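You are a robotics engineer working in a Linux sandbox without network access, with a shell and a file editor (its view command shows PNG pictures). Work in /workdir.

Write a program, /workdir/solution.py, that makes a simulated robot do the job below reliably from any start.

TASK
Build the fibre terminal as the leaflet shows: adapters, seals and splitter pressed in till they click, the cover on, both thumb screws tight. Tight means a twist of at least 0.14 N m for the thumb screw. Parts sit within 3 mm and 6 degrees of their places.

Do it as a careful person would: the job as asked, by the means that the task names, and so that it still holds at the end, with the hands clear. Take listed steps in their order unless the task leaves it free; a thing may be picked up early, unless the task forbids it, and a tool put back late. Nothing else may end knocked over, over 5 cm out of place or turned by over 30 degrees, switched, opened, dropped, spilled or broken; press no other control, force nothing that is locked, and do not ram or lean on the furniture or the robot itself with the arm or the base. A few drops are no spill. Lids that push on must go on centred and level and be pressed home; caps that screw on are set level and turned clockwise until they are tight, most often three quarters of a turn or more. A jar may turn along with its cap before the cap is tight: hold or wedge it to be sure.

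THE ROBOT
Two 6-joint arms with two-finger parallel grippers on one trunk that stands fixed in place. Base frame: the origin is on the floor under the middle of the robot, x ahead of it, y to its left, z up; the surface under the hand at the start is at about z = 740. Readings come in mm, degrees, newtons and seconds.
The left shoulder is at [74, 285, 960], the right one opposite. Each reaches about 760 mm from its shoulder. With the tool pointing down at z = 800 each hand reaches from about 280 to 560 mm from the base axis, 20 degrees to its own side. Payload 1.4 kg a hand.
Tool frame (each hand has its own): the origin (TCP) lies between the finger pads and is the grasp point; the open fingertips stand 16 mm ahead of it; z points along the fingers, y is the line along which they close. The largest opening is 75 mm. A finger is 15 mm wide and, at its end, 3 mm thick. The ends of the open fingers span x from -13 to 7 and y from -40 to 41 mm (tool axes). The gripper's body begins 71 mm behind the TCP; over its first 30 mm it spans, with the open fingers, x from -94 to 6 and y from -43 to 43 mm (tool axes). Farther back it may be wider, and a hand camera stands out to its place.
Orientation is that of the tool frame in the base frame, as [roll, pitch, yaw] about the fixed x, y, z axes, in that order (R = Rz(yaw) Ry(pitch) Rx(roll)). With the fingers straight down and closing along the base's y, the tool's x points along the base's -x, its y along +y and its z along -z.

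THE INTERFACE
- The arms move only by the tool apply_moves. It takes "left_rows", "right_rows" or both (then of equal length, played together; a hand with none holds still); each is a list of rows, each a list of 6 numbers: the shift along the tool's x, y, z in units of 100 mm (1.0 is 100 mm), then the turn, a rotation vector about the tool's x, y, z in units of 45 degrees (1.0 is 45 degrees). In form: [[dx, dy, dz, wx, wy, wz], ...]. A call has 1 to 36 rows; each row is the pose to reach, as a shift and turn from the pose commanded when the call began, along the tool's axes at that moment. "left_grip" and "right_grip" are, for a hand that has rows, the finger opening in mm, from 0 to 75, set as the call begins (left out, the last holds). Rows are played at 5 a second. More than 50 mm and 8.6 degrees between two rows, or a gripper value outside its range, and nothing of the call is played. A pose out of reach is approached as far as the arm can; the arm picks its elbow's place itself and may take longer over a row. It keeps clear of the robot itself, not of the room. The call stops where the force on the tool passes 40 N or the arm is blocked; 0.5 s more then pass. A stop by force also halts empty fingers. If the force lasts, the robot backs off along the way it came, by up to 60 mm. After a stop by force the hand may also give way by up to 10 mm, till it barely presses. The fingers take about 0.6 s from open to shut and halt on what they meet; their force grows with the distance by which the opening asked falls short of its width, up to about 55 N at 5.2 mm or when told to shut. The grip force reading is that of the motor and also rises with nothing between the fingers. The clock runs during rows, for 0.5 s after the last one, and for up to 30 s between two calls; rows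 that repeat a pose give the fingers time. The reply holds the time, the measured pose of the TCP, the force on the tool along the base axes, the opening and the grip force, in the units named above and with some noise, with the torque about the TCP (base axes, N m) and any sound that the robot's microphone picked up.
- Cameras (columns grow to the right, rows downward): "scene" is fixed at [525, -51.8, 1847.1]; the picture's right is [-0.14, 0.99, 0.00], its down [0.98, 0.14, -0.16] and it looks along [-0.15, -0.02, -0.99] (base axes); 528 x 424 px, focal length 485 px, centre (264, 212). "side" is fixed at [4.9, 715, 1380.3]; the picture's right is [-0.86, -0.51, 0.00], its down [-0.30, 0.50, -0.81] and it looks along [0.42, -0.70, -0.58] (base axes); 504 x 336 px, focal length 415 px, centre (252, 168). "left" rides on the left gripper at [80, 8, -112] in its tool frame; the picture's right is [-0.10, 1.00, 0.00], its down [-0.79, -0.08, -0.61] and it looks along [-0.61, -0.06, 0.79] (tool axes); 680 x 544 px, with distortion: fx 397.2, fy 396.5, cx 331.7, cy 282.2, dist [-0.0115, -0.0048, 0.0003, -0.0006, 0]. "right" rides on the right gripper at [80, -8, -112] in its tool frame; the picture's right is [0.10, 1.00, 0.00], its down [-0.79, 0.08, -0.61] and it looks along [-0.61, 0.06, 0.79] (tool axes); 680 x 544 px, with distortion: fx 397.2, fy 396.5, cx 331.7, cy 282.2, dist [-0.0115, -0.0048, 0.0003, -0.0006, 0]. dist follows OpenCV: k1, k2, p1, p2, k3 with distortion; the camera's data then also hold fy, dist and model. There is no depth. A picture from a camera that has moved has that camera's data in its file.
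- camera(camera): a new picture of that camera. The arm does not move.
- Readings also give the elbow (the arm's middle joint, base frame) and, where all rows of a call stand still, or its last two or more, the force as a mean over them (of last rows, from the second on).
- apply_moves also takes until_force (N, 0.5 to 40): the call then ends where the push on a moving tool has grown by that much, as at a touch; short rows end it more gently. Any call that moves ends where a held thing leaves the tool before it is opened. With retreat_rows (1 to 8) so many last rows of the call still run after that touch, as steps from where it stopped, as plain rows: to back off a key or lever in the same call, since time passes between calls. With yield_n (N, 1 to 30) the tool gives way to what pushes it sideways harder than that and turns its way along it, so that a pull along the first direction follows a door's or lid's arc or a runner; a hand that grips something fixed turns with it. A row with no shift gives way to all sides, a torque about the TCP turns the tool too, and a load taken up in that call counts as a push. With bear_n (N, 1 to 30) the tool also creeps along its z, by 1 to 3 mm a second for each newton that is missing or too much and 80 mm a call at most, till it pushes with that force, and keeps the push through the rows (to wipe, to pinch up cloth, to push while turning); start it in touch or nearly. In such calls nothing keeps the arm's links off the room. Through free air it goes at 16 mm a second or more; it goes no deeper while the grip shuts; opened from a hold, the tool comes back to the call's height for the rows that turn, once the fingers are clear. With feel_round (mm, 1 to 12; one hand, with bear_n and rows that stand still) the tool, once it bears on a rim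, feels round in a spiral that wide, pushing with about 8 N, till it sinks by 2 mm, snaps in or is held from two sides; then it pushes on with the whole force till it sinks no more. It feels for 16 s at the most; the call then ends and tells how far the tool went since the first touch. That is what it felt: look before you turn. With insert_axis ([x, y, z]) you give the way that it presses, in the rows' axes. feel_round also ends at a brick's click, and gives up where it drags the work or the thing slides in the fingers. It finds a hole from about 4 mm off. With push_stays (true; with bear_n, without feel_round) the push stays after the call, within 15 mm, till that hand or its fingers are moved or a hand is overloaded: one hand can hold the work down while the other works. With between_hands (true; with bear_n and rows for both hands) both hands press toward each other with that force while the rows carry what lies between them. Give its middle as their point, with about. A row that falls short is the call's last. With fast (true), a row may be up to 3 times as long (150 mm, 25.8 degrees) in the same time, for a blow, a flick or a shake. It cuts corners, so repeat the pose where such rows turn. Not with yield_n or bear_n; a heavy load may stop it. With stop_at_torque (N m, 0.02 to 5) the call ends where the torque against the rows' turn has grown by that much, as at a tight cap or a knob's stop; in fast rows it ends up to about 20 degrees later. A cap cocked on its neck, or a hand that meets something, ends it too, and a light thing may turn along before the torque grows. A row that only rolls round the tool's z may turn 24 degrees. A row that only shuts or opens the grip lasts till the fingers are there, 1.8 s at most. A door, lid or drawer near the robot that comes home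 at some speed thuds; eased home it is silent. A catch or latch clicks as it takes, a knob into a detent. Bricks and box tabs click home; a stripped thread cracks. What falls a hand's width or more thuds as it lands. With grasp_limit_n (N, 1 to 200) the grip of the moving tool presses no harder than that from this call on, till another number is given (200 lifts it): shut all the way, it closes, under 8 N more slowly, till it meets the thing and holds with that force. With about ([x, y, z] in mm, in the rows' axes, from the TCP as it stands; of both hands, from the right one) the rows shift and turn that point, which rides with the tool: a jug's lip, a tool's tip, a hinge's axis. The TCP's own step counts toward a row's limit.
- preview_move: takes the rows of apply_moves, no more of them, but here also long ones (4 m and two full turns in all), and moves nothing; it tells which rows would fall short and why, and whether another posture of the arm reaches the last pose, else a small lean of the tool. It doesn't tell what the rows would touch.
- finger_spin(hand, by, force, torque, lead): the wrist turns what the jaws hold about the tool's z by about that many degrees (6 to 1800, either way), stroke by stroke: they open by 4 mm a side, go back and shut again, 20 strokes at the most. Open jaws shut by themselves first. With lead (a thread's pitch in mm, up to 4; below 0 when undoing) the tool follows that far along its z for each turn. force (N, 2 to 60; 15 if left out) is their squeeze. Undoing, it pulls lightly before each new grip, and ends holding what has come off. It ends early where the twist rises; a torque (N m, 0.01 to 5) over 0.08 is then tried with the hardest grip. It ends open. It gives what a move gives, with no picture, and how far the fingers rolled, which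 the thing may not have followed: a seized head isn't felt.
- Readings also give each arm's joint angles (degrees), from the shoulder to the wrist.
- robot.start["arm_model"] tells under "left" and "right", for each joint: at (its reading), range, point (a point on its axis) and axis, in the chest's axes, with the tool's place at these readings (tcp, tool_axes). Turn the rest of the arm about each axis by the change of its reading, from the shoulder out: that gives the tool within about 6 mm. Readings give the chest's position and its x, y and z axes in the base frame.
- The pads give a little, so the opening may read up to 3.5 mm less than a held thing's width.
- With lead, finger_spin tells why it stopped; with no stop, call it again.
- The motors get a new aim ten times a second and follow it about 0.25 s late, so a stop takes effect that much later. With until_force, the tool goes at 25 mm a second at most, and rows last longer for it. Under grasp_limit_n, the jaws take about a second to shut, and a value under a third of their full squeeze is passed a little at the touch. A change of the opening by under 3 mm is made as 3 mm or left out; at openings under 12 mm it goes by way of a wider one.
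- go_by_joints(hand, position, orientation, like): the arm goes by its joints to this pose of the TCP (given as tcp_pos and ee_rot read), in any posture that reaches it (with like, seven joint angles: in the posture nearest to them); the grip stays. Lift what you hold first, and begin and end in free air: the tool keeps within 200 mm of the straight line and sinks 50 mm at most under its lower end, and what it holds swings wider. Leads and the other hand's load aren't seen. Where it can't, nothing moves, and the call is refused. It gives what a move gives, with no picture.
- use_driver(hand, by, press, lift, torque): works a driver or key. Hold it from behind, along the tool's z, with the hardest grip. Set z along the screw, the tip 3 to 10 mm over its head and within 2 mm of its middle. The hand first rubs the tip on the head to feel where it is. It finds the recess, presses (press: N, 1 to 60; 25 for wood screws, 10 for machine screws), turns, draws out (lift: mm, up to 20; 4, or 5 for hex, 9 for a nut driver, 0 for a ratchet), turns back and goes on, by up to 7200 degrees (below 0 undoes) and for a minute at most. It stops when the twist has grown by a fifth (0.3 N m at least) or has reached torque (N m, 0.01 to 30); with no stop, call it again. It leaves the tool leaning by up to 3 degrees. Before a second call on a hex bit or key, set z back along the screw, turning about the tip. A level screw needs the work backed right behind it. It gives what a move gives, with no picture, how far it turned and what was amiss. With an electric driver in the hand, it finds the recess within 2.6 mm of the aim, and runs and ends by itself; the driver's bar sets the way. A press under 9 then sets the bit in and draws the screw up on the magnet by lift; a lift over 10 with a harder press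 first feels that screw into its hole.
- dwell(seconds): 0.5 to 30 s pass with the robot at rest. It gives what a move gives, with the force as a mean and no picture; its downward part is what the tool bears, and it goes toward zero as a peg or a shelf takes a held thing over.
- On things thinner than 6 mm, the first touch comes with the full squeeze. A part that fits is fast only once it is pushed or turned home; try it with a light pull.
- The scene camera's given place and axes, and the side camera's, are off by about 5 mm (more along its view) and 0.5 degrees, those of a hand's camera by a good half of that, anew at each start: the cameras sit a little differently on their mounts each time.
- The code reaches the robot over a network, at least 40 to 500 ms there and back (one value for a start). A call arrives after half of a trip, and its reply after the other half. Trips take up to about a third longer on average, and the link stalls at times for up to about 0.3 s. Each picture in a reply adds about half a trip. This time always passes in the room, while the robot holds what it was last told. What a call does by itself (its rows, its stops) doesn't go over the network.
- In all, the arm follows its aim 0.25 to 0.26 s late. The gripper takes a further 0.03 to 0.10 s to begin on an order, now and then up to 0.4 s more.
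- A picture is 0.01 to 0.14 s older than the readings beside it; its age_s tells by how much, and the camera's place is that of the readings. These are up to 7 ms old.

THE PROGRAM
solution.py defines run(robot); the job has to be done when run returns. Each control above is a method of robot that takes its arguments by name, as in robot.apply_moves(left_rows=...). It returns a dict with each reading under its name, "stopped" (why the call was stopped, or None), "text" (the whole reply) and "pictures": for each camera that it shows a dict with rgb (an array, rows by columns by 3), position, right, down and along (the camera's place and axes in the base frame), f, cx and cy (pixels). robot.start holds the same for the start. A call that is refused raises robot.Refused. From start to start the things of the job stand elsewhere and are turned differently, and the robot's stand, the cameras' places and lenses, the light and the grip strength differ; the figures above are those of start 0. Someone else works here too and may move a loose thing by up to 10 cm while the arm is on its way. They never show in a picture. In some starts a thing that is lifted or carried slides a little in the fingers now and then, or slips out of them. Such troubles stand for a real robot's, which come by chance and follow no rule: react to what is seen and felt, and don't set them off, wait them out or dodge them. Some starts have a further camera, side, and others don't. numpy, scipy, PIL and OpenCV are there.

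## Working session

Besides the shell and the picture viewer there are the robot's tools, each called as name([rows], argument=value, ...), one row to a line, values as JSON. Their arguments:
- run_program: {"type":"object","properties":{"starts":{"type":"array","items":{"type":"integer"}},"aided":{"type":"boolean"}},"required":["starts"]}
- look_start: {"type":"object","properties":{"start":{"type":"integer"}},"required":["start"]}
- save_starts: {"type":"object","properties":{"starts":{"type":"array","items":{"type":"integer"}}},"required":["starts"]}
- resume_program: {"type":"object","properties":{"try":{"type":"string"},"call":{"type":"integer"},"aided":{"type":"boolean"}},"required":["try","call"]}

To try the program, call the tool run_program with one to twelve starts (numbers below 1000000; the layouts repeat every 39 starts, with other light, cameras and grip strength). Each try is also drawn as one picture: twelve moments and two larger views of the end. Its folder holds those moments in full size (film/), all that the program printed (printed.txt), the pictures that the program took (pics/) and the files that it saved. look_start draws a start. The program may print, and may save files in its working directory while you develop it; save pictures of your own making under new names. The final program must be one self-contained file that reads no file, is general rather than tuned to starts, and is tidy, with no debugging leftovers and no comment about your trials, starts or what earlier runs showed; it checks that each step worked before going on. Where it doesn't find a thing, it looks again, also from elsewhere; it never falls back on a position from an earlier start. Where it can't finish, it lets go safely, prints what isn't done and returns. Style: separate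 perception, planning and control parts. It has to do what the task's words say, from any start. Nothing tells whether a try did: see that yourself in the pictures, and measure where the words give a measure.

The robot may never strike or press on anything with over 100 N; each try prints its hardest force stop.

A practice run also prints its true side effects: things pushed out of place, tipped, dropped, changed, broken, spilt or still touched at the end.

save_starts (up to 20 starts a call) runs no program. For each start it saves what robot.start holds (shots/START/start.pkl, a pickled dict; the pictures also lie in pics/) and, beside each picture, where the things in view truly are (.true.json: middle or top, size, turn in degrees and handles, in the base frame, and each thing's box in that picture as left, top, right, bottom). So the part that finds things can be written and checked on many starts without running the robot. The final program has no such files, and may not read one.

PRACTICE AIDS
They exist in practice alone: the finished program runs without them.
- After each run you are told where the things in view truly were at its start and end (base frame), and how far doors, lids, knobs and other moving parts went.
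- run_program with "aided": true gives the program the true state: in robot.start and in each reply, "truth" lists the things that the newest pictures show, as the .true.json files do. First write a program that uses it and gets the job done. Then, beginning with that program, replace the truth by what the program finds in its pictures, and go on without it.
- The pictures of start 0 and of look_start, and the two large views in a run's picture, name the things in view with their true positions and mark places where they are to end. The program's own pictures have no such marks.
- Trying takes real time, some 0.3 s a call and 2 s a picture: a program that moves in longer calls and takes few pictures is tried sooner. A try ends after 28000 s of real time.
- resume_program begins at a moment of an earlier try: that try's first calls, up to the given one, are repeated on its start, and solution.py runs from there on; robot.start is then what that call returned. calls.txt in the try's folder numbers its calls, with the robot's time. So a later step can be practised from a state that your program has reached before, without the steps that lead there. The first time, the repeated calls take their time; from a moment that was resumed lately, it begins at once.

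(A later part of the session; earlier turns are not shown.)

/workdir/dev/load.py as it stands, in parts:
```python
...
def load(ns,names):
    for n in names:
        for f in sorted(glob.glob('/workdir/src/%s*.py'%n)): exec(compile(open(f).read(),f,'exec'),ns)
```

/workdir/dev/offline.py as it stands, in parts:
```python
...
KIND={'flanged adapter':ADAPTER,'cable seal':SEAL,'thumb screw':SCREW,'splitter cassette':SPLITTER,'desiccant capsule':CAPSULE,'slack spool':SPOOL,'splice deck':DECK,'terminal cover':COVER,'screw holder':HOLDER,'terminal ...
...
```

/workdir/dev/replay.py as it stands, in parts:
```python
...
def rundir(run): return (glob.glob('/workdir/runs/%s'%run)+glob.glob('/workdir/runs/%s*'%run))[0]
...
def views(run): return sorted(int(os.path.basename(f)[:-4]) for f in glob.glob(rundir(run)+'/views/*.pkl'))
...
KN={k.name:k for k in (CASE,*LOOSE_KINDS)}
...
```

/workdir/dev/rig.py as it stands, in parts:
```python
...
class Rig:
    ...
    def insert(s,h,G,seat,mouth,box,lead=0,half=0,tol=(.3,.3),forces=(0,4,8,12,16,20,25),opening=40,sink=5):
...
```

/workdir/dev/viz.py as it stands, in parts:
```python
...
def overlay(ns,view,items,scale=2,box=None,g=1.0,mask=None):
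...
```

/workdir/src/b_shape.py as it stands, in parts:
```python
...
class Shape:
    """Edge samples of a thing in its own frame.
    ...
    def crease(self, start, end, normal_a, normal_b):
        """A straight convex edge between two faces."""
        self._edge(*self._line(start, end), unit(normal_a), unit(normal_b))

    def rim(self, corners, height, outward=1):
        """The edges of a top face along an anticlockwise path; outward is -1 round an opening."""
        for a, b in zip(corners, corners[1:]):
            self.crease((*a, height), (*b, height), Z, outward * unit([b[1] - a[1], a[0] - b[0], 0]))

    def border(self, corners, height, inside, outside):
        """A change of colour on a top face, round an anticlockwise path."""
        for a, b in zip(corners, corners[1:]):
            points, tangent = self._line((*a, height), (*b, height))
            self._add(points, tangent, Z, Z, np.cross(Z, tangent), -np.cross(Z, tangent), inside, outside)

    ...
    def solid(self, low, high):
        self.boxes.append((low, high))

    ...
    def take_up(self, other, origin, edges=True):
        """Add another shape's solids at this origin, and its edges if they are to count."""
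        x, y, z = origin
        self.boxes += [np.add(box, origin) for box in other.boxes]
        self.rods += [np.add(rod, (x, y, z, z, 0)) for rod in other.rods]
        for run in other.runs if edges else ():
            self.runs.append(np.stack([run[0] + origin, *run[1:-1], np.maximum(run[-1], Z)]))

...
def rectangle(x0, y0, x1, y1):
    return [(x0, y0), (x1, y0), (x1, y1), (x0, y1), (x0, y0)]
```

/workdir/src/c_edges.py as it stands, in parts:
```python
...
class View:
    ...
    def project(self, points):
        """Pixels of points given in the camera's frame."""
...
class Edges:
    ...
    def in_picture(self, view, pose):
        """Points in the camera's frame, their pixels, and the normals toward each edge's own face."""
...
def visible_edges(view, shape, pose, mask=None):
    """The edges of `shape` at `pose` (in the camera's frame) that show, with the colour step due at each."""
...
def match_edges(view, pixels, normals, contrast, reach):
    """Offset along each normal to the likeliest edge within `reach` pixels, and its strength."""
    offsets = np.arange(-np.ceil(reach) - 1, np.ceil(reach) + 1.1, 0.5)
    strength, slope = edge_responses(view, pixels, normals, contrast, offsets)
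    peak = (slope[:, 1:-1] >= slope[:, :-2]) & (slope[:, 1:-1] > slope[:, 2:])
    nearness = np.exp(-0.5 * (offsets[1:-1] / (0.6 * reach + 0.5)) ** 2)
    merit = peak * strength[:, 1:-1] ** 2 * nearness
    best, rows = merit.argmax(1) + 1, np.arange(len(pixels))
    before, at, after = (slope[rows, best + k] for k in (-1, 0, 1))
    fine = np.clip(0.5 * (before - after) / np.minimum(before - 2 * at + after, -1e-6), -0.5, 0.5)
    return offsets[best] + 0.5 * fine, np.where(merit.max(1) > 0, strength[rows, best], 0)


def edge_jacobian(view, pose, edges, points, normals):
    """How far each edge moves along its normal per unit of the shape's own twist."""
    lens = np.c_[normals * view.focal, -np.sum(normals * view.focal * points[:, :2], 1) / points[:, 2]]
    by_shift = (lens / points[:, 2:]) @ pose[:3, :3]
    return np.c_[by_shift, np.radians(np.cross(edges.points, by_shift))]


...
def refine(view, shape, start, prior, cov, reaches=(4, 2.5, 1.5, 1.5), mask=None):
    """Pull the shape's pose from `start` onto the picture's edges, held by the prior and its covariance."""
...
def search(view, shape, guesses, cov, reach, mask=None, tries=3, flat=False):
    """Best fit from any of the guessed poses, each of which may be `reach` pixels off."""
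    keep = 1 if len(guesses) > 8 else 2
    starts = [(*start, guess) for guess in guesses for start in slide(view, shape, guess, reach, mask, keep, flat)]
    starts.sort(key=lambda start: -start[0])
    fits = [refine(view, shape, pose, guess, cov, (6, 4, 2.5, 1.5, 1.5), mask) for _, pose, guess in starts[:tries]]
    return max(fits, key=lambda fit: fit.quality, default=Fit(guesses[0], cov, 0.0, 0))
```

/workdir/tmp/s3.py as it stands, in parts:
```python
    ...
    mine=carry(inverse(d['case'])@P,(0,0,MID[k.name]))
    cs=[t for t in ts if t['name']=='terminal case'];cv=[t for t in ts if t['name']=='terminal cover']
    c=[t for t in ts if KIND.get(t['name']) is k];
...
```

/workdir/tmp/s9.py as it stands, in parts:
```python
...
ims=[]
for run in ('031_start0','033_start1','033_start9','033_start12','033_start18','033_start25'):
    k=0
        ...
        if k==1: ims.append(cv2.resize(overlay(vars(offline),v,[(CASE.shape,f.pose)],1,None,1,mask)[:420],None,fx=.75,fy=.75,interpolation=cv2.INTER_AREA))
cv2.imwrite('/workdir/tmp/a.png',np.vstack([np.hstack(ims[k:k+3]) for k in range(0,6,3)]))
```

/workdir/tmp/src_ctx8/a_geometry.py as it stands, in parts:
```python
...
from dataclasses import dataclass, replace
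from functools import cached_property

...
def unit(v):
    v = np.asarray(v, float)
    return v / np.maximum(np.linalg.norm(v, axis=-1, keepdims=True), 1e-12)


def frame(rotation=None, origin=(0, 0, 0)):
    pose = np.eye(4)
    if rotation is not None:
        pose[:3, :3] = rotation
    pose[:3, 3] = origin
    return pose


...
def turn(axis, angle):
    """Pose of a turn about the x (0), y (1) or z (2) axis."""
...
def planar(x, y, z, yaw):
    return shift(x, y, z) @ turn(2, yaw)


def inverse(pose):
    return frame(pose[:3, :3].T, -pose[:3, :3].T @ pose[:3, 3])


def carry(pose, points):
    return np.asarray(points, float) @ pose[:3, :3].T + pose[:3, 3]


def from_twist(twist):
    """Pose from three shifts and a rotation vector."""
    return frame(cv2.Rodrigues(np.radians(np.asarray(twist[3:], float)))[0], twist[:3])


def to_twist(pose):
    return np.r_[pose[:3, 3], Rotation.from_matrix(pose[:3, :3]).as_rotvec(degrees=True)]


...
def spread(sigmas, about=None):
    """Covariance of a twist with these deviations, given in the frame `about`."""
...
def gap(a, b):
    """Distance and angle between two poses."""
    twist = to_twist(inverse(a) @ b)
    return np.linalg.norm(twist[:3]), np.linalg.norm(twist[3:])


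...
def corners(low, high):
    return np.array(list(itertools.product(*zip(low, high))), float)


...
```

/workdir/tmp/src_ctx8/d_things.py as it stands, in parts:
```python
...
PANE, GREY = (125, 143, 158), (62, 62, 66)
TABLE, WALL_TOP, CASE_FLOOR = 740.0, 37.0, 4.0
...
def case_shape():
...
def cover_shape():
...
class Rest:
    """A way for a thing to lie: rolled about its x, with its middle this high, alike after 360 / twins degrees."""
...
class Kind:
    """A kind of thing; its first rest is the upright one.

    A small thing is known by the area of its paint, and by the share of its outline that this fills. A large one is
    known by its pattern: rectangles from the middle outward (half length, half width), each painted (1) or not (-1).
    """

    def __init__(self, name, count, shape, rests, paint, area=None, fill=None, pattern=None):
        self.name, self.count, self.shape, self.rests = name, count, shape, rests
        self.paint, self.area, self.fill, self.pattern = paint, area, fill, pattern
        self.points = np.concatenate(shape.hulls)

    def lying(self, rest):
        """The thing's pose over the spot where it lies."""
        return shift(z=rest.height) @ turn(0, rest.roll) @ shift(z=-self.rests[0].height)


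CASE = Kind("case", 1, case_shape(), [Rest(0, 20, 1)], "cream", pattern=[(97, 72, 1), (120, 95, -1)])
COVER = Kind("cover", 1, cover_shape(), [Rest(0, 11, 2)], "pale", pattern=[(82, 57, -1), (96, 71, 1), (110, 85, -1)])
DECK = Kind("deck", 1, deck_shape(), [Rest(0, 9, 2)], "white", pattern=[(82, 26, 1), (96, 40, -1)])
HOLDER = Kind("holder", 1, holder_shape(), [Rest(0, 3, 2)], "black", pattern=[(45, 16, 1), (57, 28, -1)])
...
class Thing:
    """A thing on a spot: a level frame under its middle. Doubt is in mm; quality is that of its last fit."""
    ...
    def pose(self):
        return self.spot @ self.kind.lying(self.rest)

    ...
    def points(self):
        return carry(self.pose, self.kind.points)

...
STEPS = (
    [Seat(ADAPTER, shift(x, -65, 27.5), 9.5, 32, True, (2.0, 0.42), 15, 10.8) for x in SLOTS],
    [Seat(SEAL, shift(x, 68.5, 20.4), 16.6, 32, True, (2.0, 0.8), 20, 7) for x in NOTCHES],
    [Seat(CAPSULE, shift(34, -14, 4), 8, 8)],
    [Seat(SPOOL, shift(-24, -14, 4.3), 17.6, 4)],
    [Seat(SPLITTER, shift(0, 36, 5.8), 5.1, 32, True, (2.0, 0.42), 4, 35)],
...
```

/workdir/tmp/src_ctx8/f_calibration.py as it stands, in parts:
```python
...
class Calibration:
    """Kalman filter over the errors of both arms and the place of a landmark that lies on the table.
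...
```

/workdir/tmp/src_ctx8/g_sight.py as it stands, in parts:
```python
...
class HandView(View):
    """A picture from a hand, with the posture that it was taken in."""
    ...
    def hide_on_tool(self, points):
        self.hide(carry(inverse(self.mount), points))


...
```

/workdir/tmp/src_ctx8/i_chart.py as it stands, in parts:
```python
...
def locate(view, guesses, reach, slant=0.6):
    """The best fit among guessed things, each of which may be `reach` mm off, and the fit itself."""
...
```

```bash
cd /workdir && python - <<'E'
p='src/a_geometry.py';s=open(p).read()
s=s.replace("from functools import cached_property","from functools import cached_property, lru_cache")
open(p,'w').write(s)
p='src/d_things.py';s=open(p).read()
s+='''

@lru_cache(maxsize=4)
def built_shape(seats, unchecked=()):
    """The case with its parts in these seats, or the cover once it is on; and that shape's place in the case's frame.

    Parts that have play, and unchecked ones, only hide what is behind them.
    """
    lid = next((seat for seat in seats if seat.kind is COVER), None)
    shape, place = (cover_shape(), lid.place) if lid else (case_shape(), np.eye(4))
    for seat in (*seats[seats.index(lid) + 1 if lid else 0:], *unchecked):
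        firm = (seat.clicks or seat.kind is DECK) and seat not in unchecked
        shape.take_up(seat.kind.shape, (seat.place - place)[:3, 3], firm)
    return shape, place
'''
s=s.replace('''        self.points = np.concatenate(shape.hulls)
''','''        self.points = np.concatenate(shape.hulls)
        self.opaque = opaque or [self.points]
''').replace("area=None, fill=None, pattern=None):","area=None, fill=None, pattern=None, opaque=None):")
s=s.replace('''    known by its pattern: rectangles from the middle outward (half length, half width), each painted (1) or not (-1).
''','''    known by its pattern: rectangles from the middle outward (half length, half width), each painted (1) or not (-1).
    Of a thing that can be seen through, the opaque pieces are given by their corners.
''')
s=s.replace('''COVER = Kind("cover", 1, cover_shape(), [Rest(0, 11, 2)], "pale", pattern=[(82, 57, -1), (96, 71, 1), (110, 85, -1)])
''','''COVER = Kind("cover", 1, cover_shape(), [Rest(0, 11, 2)], "pale", pattern=[(82, 57, -1), (96, 71, 1), (110, 85, -1)],
             opaque=[corners(low, high) * [side, side, 1] for side in (-1, 1) for low, high in (
                 ((85, -70, 7), (95, 70, 12.1)), ((-95, 60, 7), (95, 70, 12.1)), ((79, 47, 0), (91, 59, 7)),
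                 ((79, -59, 0), (91, -47, 7)), ((0, -7, 12), (22, 7, 35)))])
''')
open(p,'w').write(s)
E
cat > tmp/b1.py <<'E'
import sys; sys.path.insert(0,'/workdir/dev')
from replay import *
ALL=list(itertools.chain(*STEPS))
def filled_at(run):
    """call -> tuple of filled seats, from the checkpoints"""
    out={}
    class U(pickle.Unpickler):
        def persistent_load(self,name):
            if name.startswith('seat'): return ALL[int(name[4:])]
            if name in ('robot','viewpoints'): return None
            return getattr(offline,name,None) or type(name,(),{})
    for f in glob.glob(rundir(run)+'/ckpt/*.pkl'):
        job,_,n=U(open(f,'rb')).load();out[n]=tuple(job.world.filled)
    return out
def views_of(run):
    F=filled_at(run)
    for n in views(run):
        d=pickle.load(open(rundir(run)+'/views/%d.pkl'%n,'rb'))
        ks=[k for k in F if k<n]
        if not ks or (d['load'] and d['load'][0]=='case'): continue
        p=d['picture'];p['rgb']=cv2.imdecode(p['png'],1);v=HandView(p,Calibration(),d['hand'],d['joints'],d['mount'],d['width']);v.pose=d['pose'];v.d=d
        if d['load']:
            for h in KN[d['load'][0]].opaque: v.hide_on_tool(carry(d['load'][1],h))
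        yield n,v,F[max(ks)]
if __name__=='__main__':
  rng=np.random.default_rng(0)
  for run in sys.argv[2:]:
    for n,v,fl in views_of(run):
        d=v.d
        if not d['load'] or d['load'][0] not in sys.argv[1].split(','): continue
        P=d['pose']@inverse(d['mount'])@d['load'][1];rel=inverse(d['case'])@P
        if np.abs(rel[:2,3]).max()>100: continue
        shape,place=built_shape(fl);g=inverse(v.pose)@d['case']@place
        t0=time.process_time()
        cov=spread((9,9,2,.6,.6,4))
        f=search(v,shape,[g@turn(2,y) for y in (-2.5,0,2.5)],cov,30,None,3,True);t1=time.process_time()-t0
        f=refine(v,shape,f.pose,f.pose,spread((6,6,6,2,2,2)),(1.5,1.5))
        res=[]
        for k in range(4):
            g2=f.pose@from_twist(rng.normal(size=6)*[3.5,3.5,1,.3,.3,1.5])
            f2=search(v,shape,[g2@turn(2,y) for y in (-2.5,0,2.5)],cov,30,None,3,True)
            res.append('%.1f/%.2f'%(gap(f.pose,f2.pose)[0],f2.quality))
        ts=d['truth'];cs=[t for t in ts if t['name']=='terminal case'];k=KN[d['load'][0]];c=[t for t in ts if KIND.get(t['name']) is k];err=''
        if cs and c:
            MID={'screw':15,'seal':8.22,'adapter':4.65,'spool':9,'capsule':9,'splitter':7.75,'deck':6,'cover':17.5}
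            t=min(c,key=lambda t:np.linalg.norm(t['centre']-P[:3,3]));true=carry(inverse(planar(*cs[0]['centre'][:2],TABLE,cs[0]['yaw'])),np.array(t['centre']))
            err=np.round(true-carry(place@inverse(f.pose)@inverse(v.pose)@P,(0,0,MID[k.name])),1)
        print(run[4:],n,k.name,'h%.0f'%rel[2,3],'q %.2f n %d'%(f.quality,f.count),np.round(to_twist(inverse(g)@f.pose),1),'err',err,' '.join(res),'%.2fs'%t1,flush=True)
E
python tmp/b1.py deck 033_start1 033_start9 033_start12 033_start18 033_start25 | sed -E 's/ +/ /g'
```

```text
start1 460 deck h77 q 0.82 n 1076 [ 0.7 0.9 0.8 -0.2 -0.2 0. ] err [ 0.5 -0.2 -6.8] 0.0/0.82 0.0/0.82 0.0/0.82 0.0/0.82 0.33s
start1 464 deck h43 q 0.81 n 970 [ 0.4 -0.6 0.9 -0.3 -0.1 -0.1] err [0.9 0. 0.4] 0.0/0.80 0.0/0.80 0.1/0.80 0.0/0.80 0.22s
start1 473 deck h42 q 0.81 n 975 [-1. -0.5 -0.6 -0.4 0.2 -0.1] err [ 0.8 -0.5 0.7] 0.0/0.81 0.0/0.81 0.0/0.81 0.0/0.81 0.22s
start9 575 deck h77 q 0.83 n 968 [ 0.5 0.1 0.1 0.2 -0. -0.2] err [ 0.6 -0.5 0. ] 0.0/0.83 0.0/0.83 0.0/0.83 0.0/0.83 0.31s
start9 579 deck h42 q 0.74 n 1009 [ 0.3 -0.1 0.5 0.1 -0. 0.1] err [0.1 0.6 0.5] 0.0/0.74 0.0/0.74 0.0/0.74 0.0/0.74 0.32s
start12 503 deck h77 q 0.83 n 957 [-0.9 0.5 0.1 -0. 0.1 0. ] err [ 0.1 -0.2 0. ] 0.0/0.83 0.0/0.83 0.0/0.82 0.0/0.82 0.24s
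start12 507 deck h40 q 0.81 n 840 [-0.1 0.5 0.5 -0.4 0.2 -0.1] err [ 0. 0.2 -0. ] 0.0/0.81 0.0/0.80 0.1/0.80 0.0/0.80 0.19s
start18 451 deck h73 q 0.78 n 858 [ 5.1 5.4 4.8 0.4 -0.7 0.2] err [1.8 1. 1.1] 0.1/0.84 0.1/0.84 0.1/0.84 0.1/0.84 0.20s
start18 455 deck h35 q 0.56 n 835 [-11.4 -7.3 -4.1 0.1 2.7 -0.8] err [ 0.6 -0.2 -2.8] 3.8/0.79 3.9/0.81 3.9/0.81 3.9/0.80 0.19s
start18 493 deck h75 q 0.85 n 954 [-7.4 -6.5 -0.1 -0.2 -0.1 -0.4] err [ 0.6 -0. 0.2] 0.1/0.85 0.0/0.85 0.0/0.85 0.1/0.84 0.20s
start18 497 deck h43 q 0.82 n 899 [-3. 0.2 0.6 -0.3 0.1 -0.1] err [ 0. 0. -0.5] 0.0/0.81 0.0/0.81 0.0/0.82 0.0/0.82 0.22s
start18 509 deck h44 q 0.83 n 894 [-1.9 0. 0.6 -0.3 -0. -0.1] err [0.3 0.2 0.2] 0.0/0.83 0.0/0.83 0.0/0.83 0.0/0.83 0.20s
start18 525 deck h43 q 0.80 n 889 [-0.2 0.1 0.7 -0.4 0.2 -0. ] err [ 0.9 -0.5 -0.4] 0.0/0.80 0.0/0.80 0.0/0.80 0.0/0.80 0.20s
start18 535 deck h47 q 0.82 n 918 [-1. -0.7 -0.9 -0.5 0.1 -0. ] err [ 0.6 -0.1 -0.2] 0.0/0.82 0.0/0.82 0.0/0.82 0.0/0.82 0.21s
start25 676 deck h75 q 0.79 n 1021 [ 0.4 0.3 0.5 0.1 0.1 -0.1] err [ 0.4 -0.7 0.3] 0.0/0.79 0.0/0.79 0.0/0.79 0.0/0.79 0.32s
start25 680 deck h42 q 0.74 n 1027 [-2.3 -0.3 0.7 -0. 0.1 0.1] err [0. 0.2 0.7] 0.0/0.74 0.0/0.75 0.0/0.74 0.0/0.74 0.24s
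```

```bash
cd /workdir && python tmp/b1.py cover 033_start1 033_start9 033_start12 033_start18 033_start25 | sed -E 's/ +/ /g' | awk 'NR%2==1'
```

```text
start1 495 cover h70 q 0.61 n 1262 [-0.9 -0.5 -0. -0. -0.2 0.1] err [ 0.3 -0.4 -0.8] 0.0/0.61 0.0/0.62 0.0/0.62 0.1/0.60 0.27s
start1 562 cover h66 q 0.46 n 1385 [ 2.3 -1.2 -0.8 -0.2 0.1 -0.1] err [-0.5 -0.1 -0.7] 0.1/0.47 0.1/0.46 0.1/0.47 0.1/0.47 0.32s
start1 607 cover h73 q 0.56 n 1311 [ 1.5 1. -0. 0.1 -0.2 0.2] err [ 0.1 -0. -1.2] 0.1/0.56 0.1/0.56 0.0/0.56 0.1/0.55 0.29s
start1 652 cover h71 q 0.55 n 1308 [ 1.3 0.8 0. 0.1 -0.3 0.3] err [-0.2 -0.5 -3.6] 0.1/0.55 0.0/0.55 0.1/0.55 0.1/0.55 0.36s
start12 543 cover h42 q 0.45 n 848 [-0.3 -0.2 0.3 -0.6 0.1 0.2] err [ 4.5 0.2 -1.1] 0.2/0.44 0.3/0.45 0.1/0.45 0.1/0.45 0.22s
start12 558 cover h41 q 0.44 n 878 [-0.5 -0.2 0.5 -0.6 0.1 0.3] err [ 5.9 0.7 -1.1] 0.2/0.43 0.1/0.44 0.1/0.44 0.1/0.44 0.23s
start12 584 cover h41 q 0.44 n 870 [-0.2 0. 0.7 -0.5 0.2 0.2] err [ 4.8 1.1 -1.1] 0.2/0.44 0.1/0.44 0.6/0.40 0.0/0.44 0.22s
start12 596 cover h43 q 0.46 n 828 [ 0.1 0. 0.5 -0.5 0. 0.2] err [ 5. 0.8 -0.9] 0.1/0.45 0.1/0.45 0.2/0.45 0.0/0.46 0.21s
start12 614 cover h43 q 0.44 n 936 [-1.4 1.4 1.3 -0.4 0.2 0.3] err [ 5.2 1.2 -1. ] 0.1/0.44 0.1/0.44 0.1/0.45 0.1/0.44 0.23s
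start12 626 cover h40 q 0.46 n 766 [-0.3 0.5 1. -0.6 0.1 0.1] err [ 4. 0.7 -1.4] 0.4/0.41 0.2/0.46 0.0/0.46 0.3/0.43 0.20s
start18 588 cover h75 q 0.55 n 1282 [ 2.9 -2.1 -0.2 -0.7 0.1 -0.4] err [ 1.3 0.5 -1.1] 0.1/0.55 0.0/0.54 0.1/0.54 0.1/0.54 0.29s
start18 640 cover h70 q 0.55 n 1205 [ 2.7 -2.7 0.2 -0.7 0. -0.3] err [ 1.2 0.4 -1.1] 0.0/0.55 0.2/0.54 0.2/0.56 0.2/0.56 0.28s
start18 691 cover h73 q 0.52 n 1283 [ 2.9 -3.1 0.4 -0.8 0.1 -0.3] err [ 0.5 1.4 -0.8] 0.2/0.52 0.1/0.52 0.1/0.52 0.3/0.51 0.30s
start18 739 cover h74 q 0.54 n 1290 [ 2.5 -2.9 0.1 -0.8 0. -0.2] err [ 0.3 0.7 -1.3] 0.2/0.53 0.1/0.54 0.0/0.54 0.4/0.52 0.38s
start25 756 cover h72 q 0.61 n 1218 [ 0.9 -0.3 0.2 0.1 -0.2 0.1] err [ 0.1 -0.2 -0.8] 0.2/0.59 0.1/0.61 0.0/0.61 0.1/0.59 0.30s
start25 803 cover h72 q 0.60 n 1287 [ 0.5 0.1 0.6 0.2 -0.1 0.1] err [ 0.7 -0.9 -0.4] 0.1/0.60 0.1/0.60 0.1/0.60 0.1/0.59 0.32s
start25 851 cover h72 q 0.59 n 1235 [ 0.1 -0.7 0.4 0. -0.3 0.3] err [ 0.7 -0.2 -0.8] 0.0/0.59 0.1/0.59 0.1/0.58 0.0/0.59 0.43s
start25 900 cover h72 q 0.60 n 1215 [ 0.4 0.2 0.3 0.1 -0.2 0.2] err [ 0.3 -0.2 -1.2] 0.1/0.60 0.0/0.60 0.0/0.60 0.0/0.60 0.31s
```

```bash
cd /workdir; git status 2>/dev/null | head -2; grep -n "built_shape\|opaque" src/*.py | head; grep -E "cover" runs/033_start12/log.txt | sed -E 's/ +/ /g' | cut -c1-170 | awk '$1>510 && $1<560'; for r in 1 9 18 25; do grep -E "(held|gripped|examined) cover" runs/033_start$r/log.txt | sed -E 's/ +/ /g' | cut -c1-170 | head -6; echo; done
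```

```text
src/d_things.py:187:    Of a thing that can be seen through, the opaque pieces are given by their corners.
src/d_things.py:190:    def __init__(self, name, count, shape, rests, paint, area=None, fill=None, pattern=None, opaque=None):
src/d_things.py:194:        self.opaque = opaque or [self.points]
src/d_things.py:203:             opaque=[corners(low, high) * [side, side, 1] for side in (-1, 1) for low, high in (
src/d_things.py:292:def built_shape(seats, unchecked=()):
524 HOP cover left cost=0.0 at=[471.98 303.71 751.94] rolls=[0 0] tilt=0.0 askew=False goal=0 to=[423.29 39. ]
526 examined cover 0 at=[471.34 305.15 753.25] yaw=0.22 q=0.82 moved=[-0.64 1.44 1.3 ]
526 saw cover 0 at=[471.33 305.15 753.27] yaw=0.22 q=0.82 d=2.45 old=[-0.02 -0. 0.02]
529 examined cover 0 at=[471.89 305.67 753.06] yaw=0.32 q=0.72 moved=[ 0.57 0.52 -0.2 ]
531 gripped cover width=13.6 due=14 off=[ 0.3 -0.74 -0.22 0.19 -0.09 -0.07]
533 held cover v533 q=0.74 off=[ 0.65 0.14 -0.18 -0.28 -0.01 0.03] seen=[ 0.68 0.14 -0.19 -0.3 -0.01 0.02]
535 held cover v535 q=0.7 off=[ 0.65 0.14 -0.18 -0.28 -0.01 0.03] seen=[ 0.77 0.25 -0.16 -0.3 -0.02 0.08]
537 held cover v537 q=0.68 off=[ 0.65 0.14 -0.18 -0.28 -0.01 0.03] seen=[ 0.73 0.26 -0.15 -0.31 0.03 0.07]
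539 held cover v539 q=0.73 off=[ 5.07 0.28 -0.11 -0.26 -0.01 0.07] seen=[ 5.1 0.28 -0.12 -0.28 -0.02 0.07]
543 held cover v543 q=0.8 off=[ 5.07 0.28 -0.11 -0.26 -0.01 0.07] seen=[ 5.19 0.23 -0.02 -0.26 0.08 0.04]
550 held cover v550 q=0.83 off=[ 6.17 0.22 -0.04 -0.24 -0.04 0.01] seen=[ 6.19 0.22 -0.05 -0.25 -0.04 0.01]
558 held cover v558 q=0.76 off=[ 5.08 0.22 0.02 -0.24 -0.03 0.06] seen=[ 5.11 0.22 0.01 -0.25 -0.03 0.05]
483 examined cover 0 at=[544.64 207.52 752. ] yaw=77.92 q=0.85 moved=[ 0.05 -0.84 -0.16]
488 examined cover 0 at=[545.42 207.41 752.26] yaw=77.94 q=0.84 moved=[ 0.77 -0.12 0.26]
491 gripped cover width=13.5 due=14 off=[-0.2 1.41 -0.45 0.24 0.02 0.09]
493 held cover v493 q=0.83 off=[ 1.37 0.03 -0.97 -0.09 -0.28 0.27] seen=[ 1.44 -0.01 -1.01 -0.14 -0.28 0.3 ]
495 held cover v495 q=0.81 off=[ 1.37 0.03 -0.97 -0.09 -0.28 0.27] seen=[ 1.19 0.29 -0.85 -0.06 -0.27 0.13]
499 held cover v499 q=0.72 off=[ 1.37 0.03 -0.97 -0.09 -0.28 0.27] seen=[ 1.3 -0.01 -1.3 -0.08 -0.04 0.03]

601 examined cover 0 at=[519.87 187.75 752.78] yaw=68.8 q=0.88 moved=[1.56 0.98 0.45]
603 examined cover 0 at=[520.59 185.97 753.29] yaw=68.73 q=0.75 moved=[ 0.71 -1.79 0.51]
608 gripped cover width=13.6 due=14 off=[-0.35 -0.59 -0.05 0.05 -0. -0.07]
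610 held cover v610 q=0.77 off=[ 0.86 0.09 0.09 -0.07 0.35 0.02] seen=[ 0.85 0.09 0.1 -0.07 0.35 0.02]
612 held cover v612 q=0.78 off=[ 1.57 0.03 -0.08 0.01 0.24 0.07] seen=[ 1.57 0.04 -0.07 0.01 0.24 0.07]
617 examined cover 0 at=[399.45 110.33 752.1 ] yaw=-15.09 q=0.88 moved=[-0.55 0.33 1.1 ]

551 examined cover 0 at=[441.67 230.24 752.81] yaw=94.81 q=0.82 moved=[2.85 1.12 0.34]
555 examined cover 0 at=[441.8 229.88 752.52] yaw=94.89 q=0.86 moved=[ 0.13 -0.37 -0.3 ]
559 gripped cover width=13.5 due=14 off=[ 0.03 0.71 -0.15 0.16 -0.01 0.14]
561 held cover v561 q=0.81 off=[-0.15 0.08 -0.36 -0.03 0.05 0.11] seen=[-0.07 0.08 -0.39 -0.04 0.04 0.11]
563 held cover v563 q=0.73 off=[ 0.87 0.13 6.26 -0.15 -0.64 0.02] seen=[ 0.94 0.13 6.23 -0.16 -0.65 0.01]
565 held cover v565 q=0.8 off=[ 5.31 0.13 5.51 -0.15 -0.45 -0. ] seen=[ 5.38 0.13 5.47 -0.16 -0.46 -0.01]

697 examined cover 0 at=[721.56 244.27 750.57] yaw=79.29 q=0.8 moved=[ 3.84 0.42 -2.34]
702 examined cover 0 at=[722.49 243.15 750.6 ] yaw=79.1 q=0.82 moved=[ 0.93 -1.13 0.04]
704 gripped cover width=43.5 due=44 off=[ 0.43 -0.31 0.1 0.14 -0.2 -0.14]
706 held cover v706 q=0.78 off=[ 0.38 -0.06 0.06 -0.09 0.23 -0.09] seen=[-0.5 -0.06 1.3 -0.15 0.27 -0.14]
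708 held cover v708 q=0.65 off=[ 0.38 -0.06 0.06 -0.09 0.23 -0.09] seen=[ 0.26 -0.07 0.3 -0.07 0.21 -0.09]
713 examined cover 0 at=[457.87 122.27 748.44] yaw=-104.92 q=0.79 moved=[-2.13 2.27 -2.56]
```

```bash
cd /workdir && cat > tmp/b2.py <<'E'
import sys; sys.path.insert(0,'/workdir/dev')
from replay import *
ims=[]
for a in sys.argv[1:]:
    run,n=a.split(':');d=pickle.load(open(rundir(run)+'/views/%s.pkl'%n,'rb'));p=d['picture'];p['rgb']=cv2.imdecode(p['png'],1)
    v=HandView(p,Calibration(),d['hand'],d['joints'],d['mount'],d['width']);v.pose=d['pose']
    it=[(KN[d['load'][0]].shape,inverse(d['mount'])@d['load'][1])] if d['load'] else []
    im=overlay(vars(offline),v,it,1,None,0.9)[:480];cv2.putText(im,a,(3,16),0,0.6,(0,0,255));ims.append(im)
while len(ims)%2: ims.append(ims[0]*0)
cv2.imwrite('/workdir/tmp/a.png',np.vstack([np.hstack(ims[k:k+2]) for k in range(0,len(ims),2)]))
E
ls runs/033_start12/views | sort -n | awk '$1+0>515 && $1+0<560' | tr '\n' ' '; python tmp/b2.py 033_start12:543 033_start25:756
```

```text
524.pkl 526.pkl 529.pkl 533.pkl 535.pkl 537.pkl 539.pkl 543.pkl 550.pkl 558.pkl 
```

View /workdir/tmp/a.png

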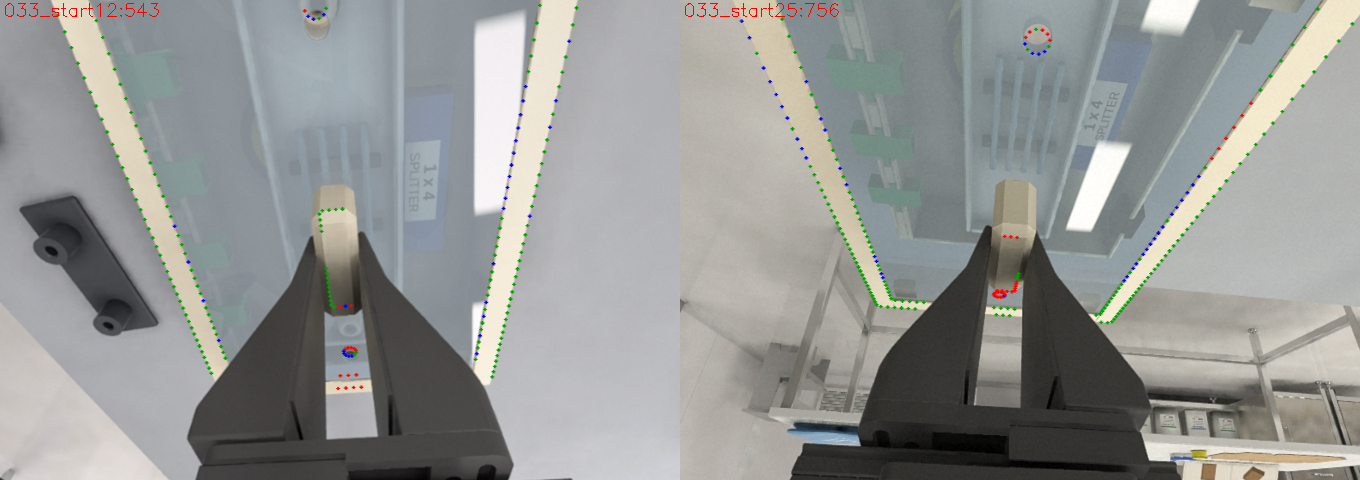

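```bash
cd /workdir && cat > tmp/b3.py <<'E'
import sys; sys.path.insert(0,'/workdir/dev')
from replay import *
ims=[]
for a in sys.argv[2:]:
    run,n=a.split(':');d=pickle.load(open(rundir(run)+'/views/%s.pkl'%n,'rb'));p=d['picture'];p['rgb']=cv2.imdecode(p['png'],1)
    v=HandView(p,Calibration(),d['hand'],d['joints'],d['mount'],d['width']);v.pose=d['pose']
    if d['load']: P=inverse(d['mount'])@d['load'][1]
    else:
        t=[t for t in d['truth'] if t['name']=='terminal cover'][0]
        th,f=locate(v,[Thing(COVER,COVER.rests[0],planar(*t['centre'][:2],TABLE,t['yaw']))],8);P=f.pose
    c=v.project(carry(P,(0,0,25)));r=85
    im=overlay(vars(offline),v,[(COVER.shape,P)] if sys.argv[1]=='1' else [],3,(c[0]-r*.7,c[1]-r*1.2,c[0]+r*.7,c[1]+r*1.2),1.0);im=cv2.resize(im,(357,612));cv2.putText(im,a[4:],(3,16),0,0.6,(0,0,255));ims.append(im)
cv2.imwrite('/workdir/tmp/a.png',np.hstack(ims))
E
python tmp/b3.py 1 033_start12:529 033_start12:533 033_start25:706 033_start1:488
```

```text
(no output)
```

View /workdir/tmp/a.png

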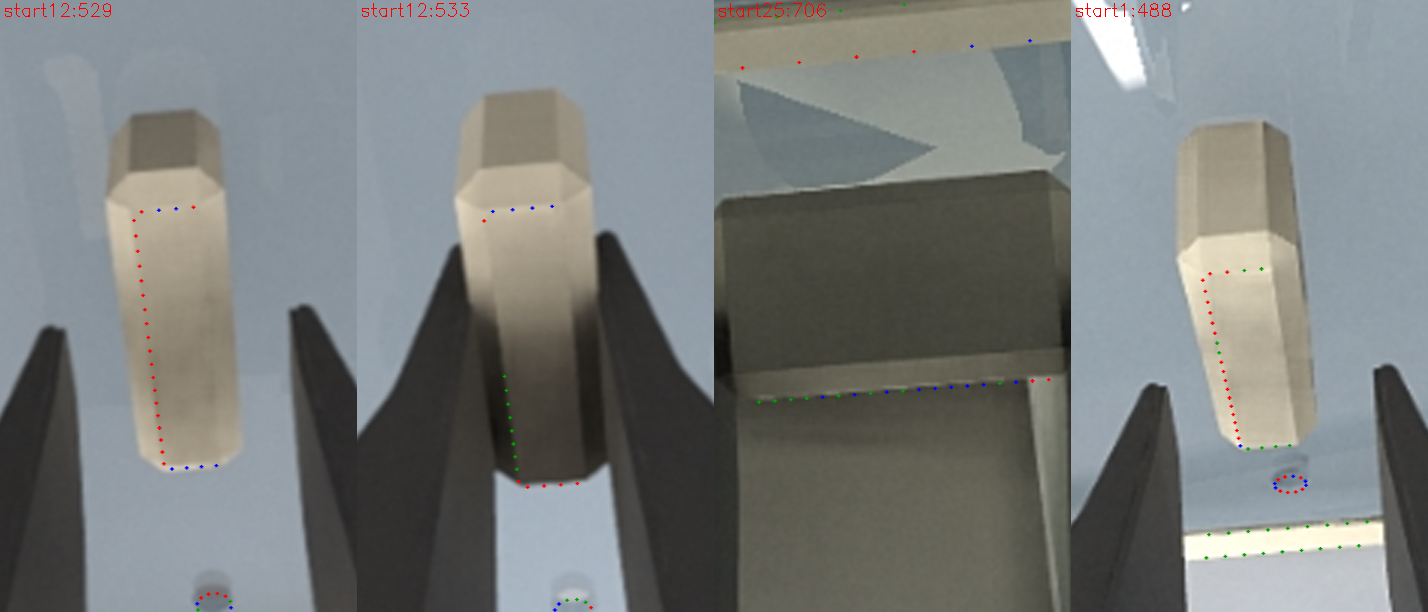

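```bash
cd /workdir && cat > tmp/b4.py <<'E'
import sys; sys.path.insert(0,'/workdir/dev')
from replay import *
base=Shape((240,230,205),4.0,hollow=True);base.rim(rectangle(-95,-70,95,70),12.1);base.border(rectangle(-85,-60,85,60),12.1,PANE,base.colour)
TAN=(205,190,160)
def cand():
    out={}
    def new(name,hue): s=Shape(TAN,0.7,by_hue=hue,hollow=True);s.solid((-21.5,-6.5,12.1),(21.5,6.5,31.5));s.solid((-19,-4,12.1),(19,4,35));out[name]=s;return s
    for name,hue,f in (('foot_end',1,lambda s,k:s.crease((22*k,-3.5,12.1),(22*k,3.5,12.1),k*X,-Z)),
      ('end_crease',0,lambda s,k:s.crease((22*k,-3.5,32),(22*k,3.5,32),unit(k*X+Z),k*X)),
      ('end_crease_sil',1,lambda s,k:s.crease((22*k,-3.5,32),(22*k,3.5,32),unit(k*X+Z),k*X)),
      ('top_end_sil',1,lambda s,k:s.crease((19*k,-3.5,35),(19*k,3.5,35),Z,unit(k*X+Z))),
      ('foot_side',1,lambda s,k:s.crease((-18,7*k,12.1),(18,7*k,12.1),k*Y,-Z)),
      ('side_sil',1,lambda s,k:s.crease((-18,7*k,32),(18,7*k,32),unit(k*Y+Z),k*Y))):
        s=new(name,hue)
        for k in (-1,1): f(s,k)
    return out
C=cand();R={k:[] for k in C}
for run in ('033_start1','033_start9','033_start12','033_start18','033_start25','031_start0'):
    for n in views(run):
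        d=pickle.load(open(rundir(run)+'/views/%d.pkl'%n,'rb'))
        t=[t for t in d['truth'] or [] if t['name']=='terminal cover']
        if d['load'] or not t or t[0]['centre'][2]>765: continue
        t=t[0]
        if np.linalg.norm(d['pose'][:3,3]-t['centre'])>260: continue
        p=d['picture'];p['rgb']=cv2.imdecode(p['png'],1);v=HandView(p,Calibration(),d['hand'],d['joints'],d['mount'],d['width']);v.pose=d['pose']
        f=search(v,base,[inverse(v.pose)@planar(*t['centre'][:2],TABLE,t['yaw']+y) for y in (-3,0,3)],spread((20,20,10,2,2,5)),50)
        if f.quality<.7 or f.count<130 or np.sqrt(np.diag(f.cov))[:3].max()>.35: continue
        for name,s in C.items():
            e=visible_edges(v,s,f.pose)
            if len(e.points)<5: continue
            pts,px,nn=e.in_picture(v,f.pose);o,st=match_edges(v,px,nn,e.contrast,4)
            J=edge_jacobian(v,f.pose,e,pts,nn);ax=1 if 'side' in name else 0
            if np.median(st)>.35: R[name].append((np.median(o),np.median(J[:,ax]*np.sign(e.points[:,ax])),np.median(J[:,2]),np.median(st)))
for k,r in R.items():
    r=np.array(r)
    if len(r)<3: print(k,len(r));continue
    w=np.ones(len(r))
    for _ in range(8):
        x=np.linalg.lstsq(r[:,1:3]*w[:,None],r[:,0]*w,rcond=None)[0];w=1/np.sqrt(1+((r[:,0]-r[:,1:3]@x)/.5)**2)
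    print(k,len(r),'median px',np.median(r[:,0]).round(2),'d(out),dz',x,'res',np.median(np.abs(r[:,0]-r[:,1:3]@x)).round(2),'strength',np.median(r[:,3]).round(2))
E
python tmp/b4.py
```

```text
foot_end 28 median px 1.28 d(out),dz [-0.5   0.13] res 0.18 strength 0.67
end_crease 28 median px -0.32 d(out),dz [ 0.14 -0.36] res 0.06 strength 0.92
end_crease_sil 27 median px -0.14 d(out),dz [0.07 0.22] res 0.08 strength 0.51
top_end_sil 1
foot_side 11 median px 0.01 d(out),dz [0.03 0.07] res 0.09 strength 0.68
side_sil 29 median px -0.13 d(out),dz [0.03 0.22] res 0.06 strength 0.68
```

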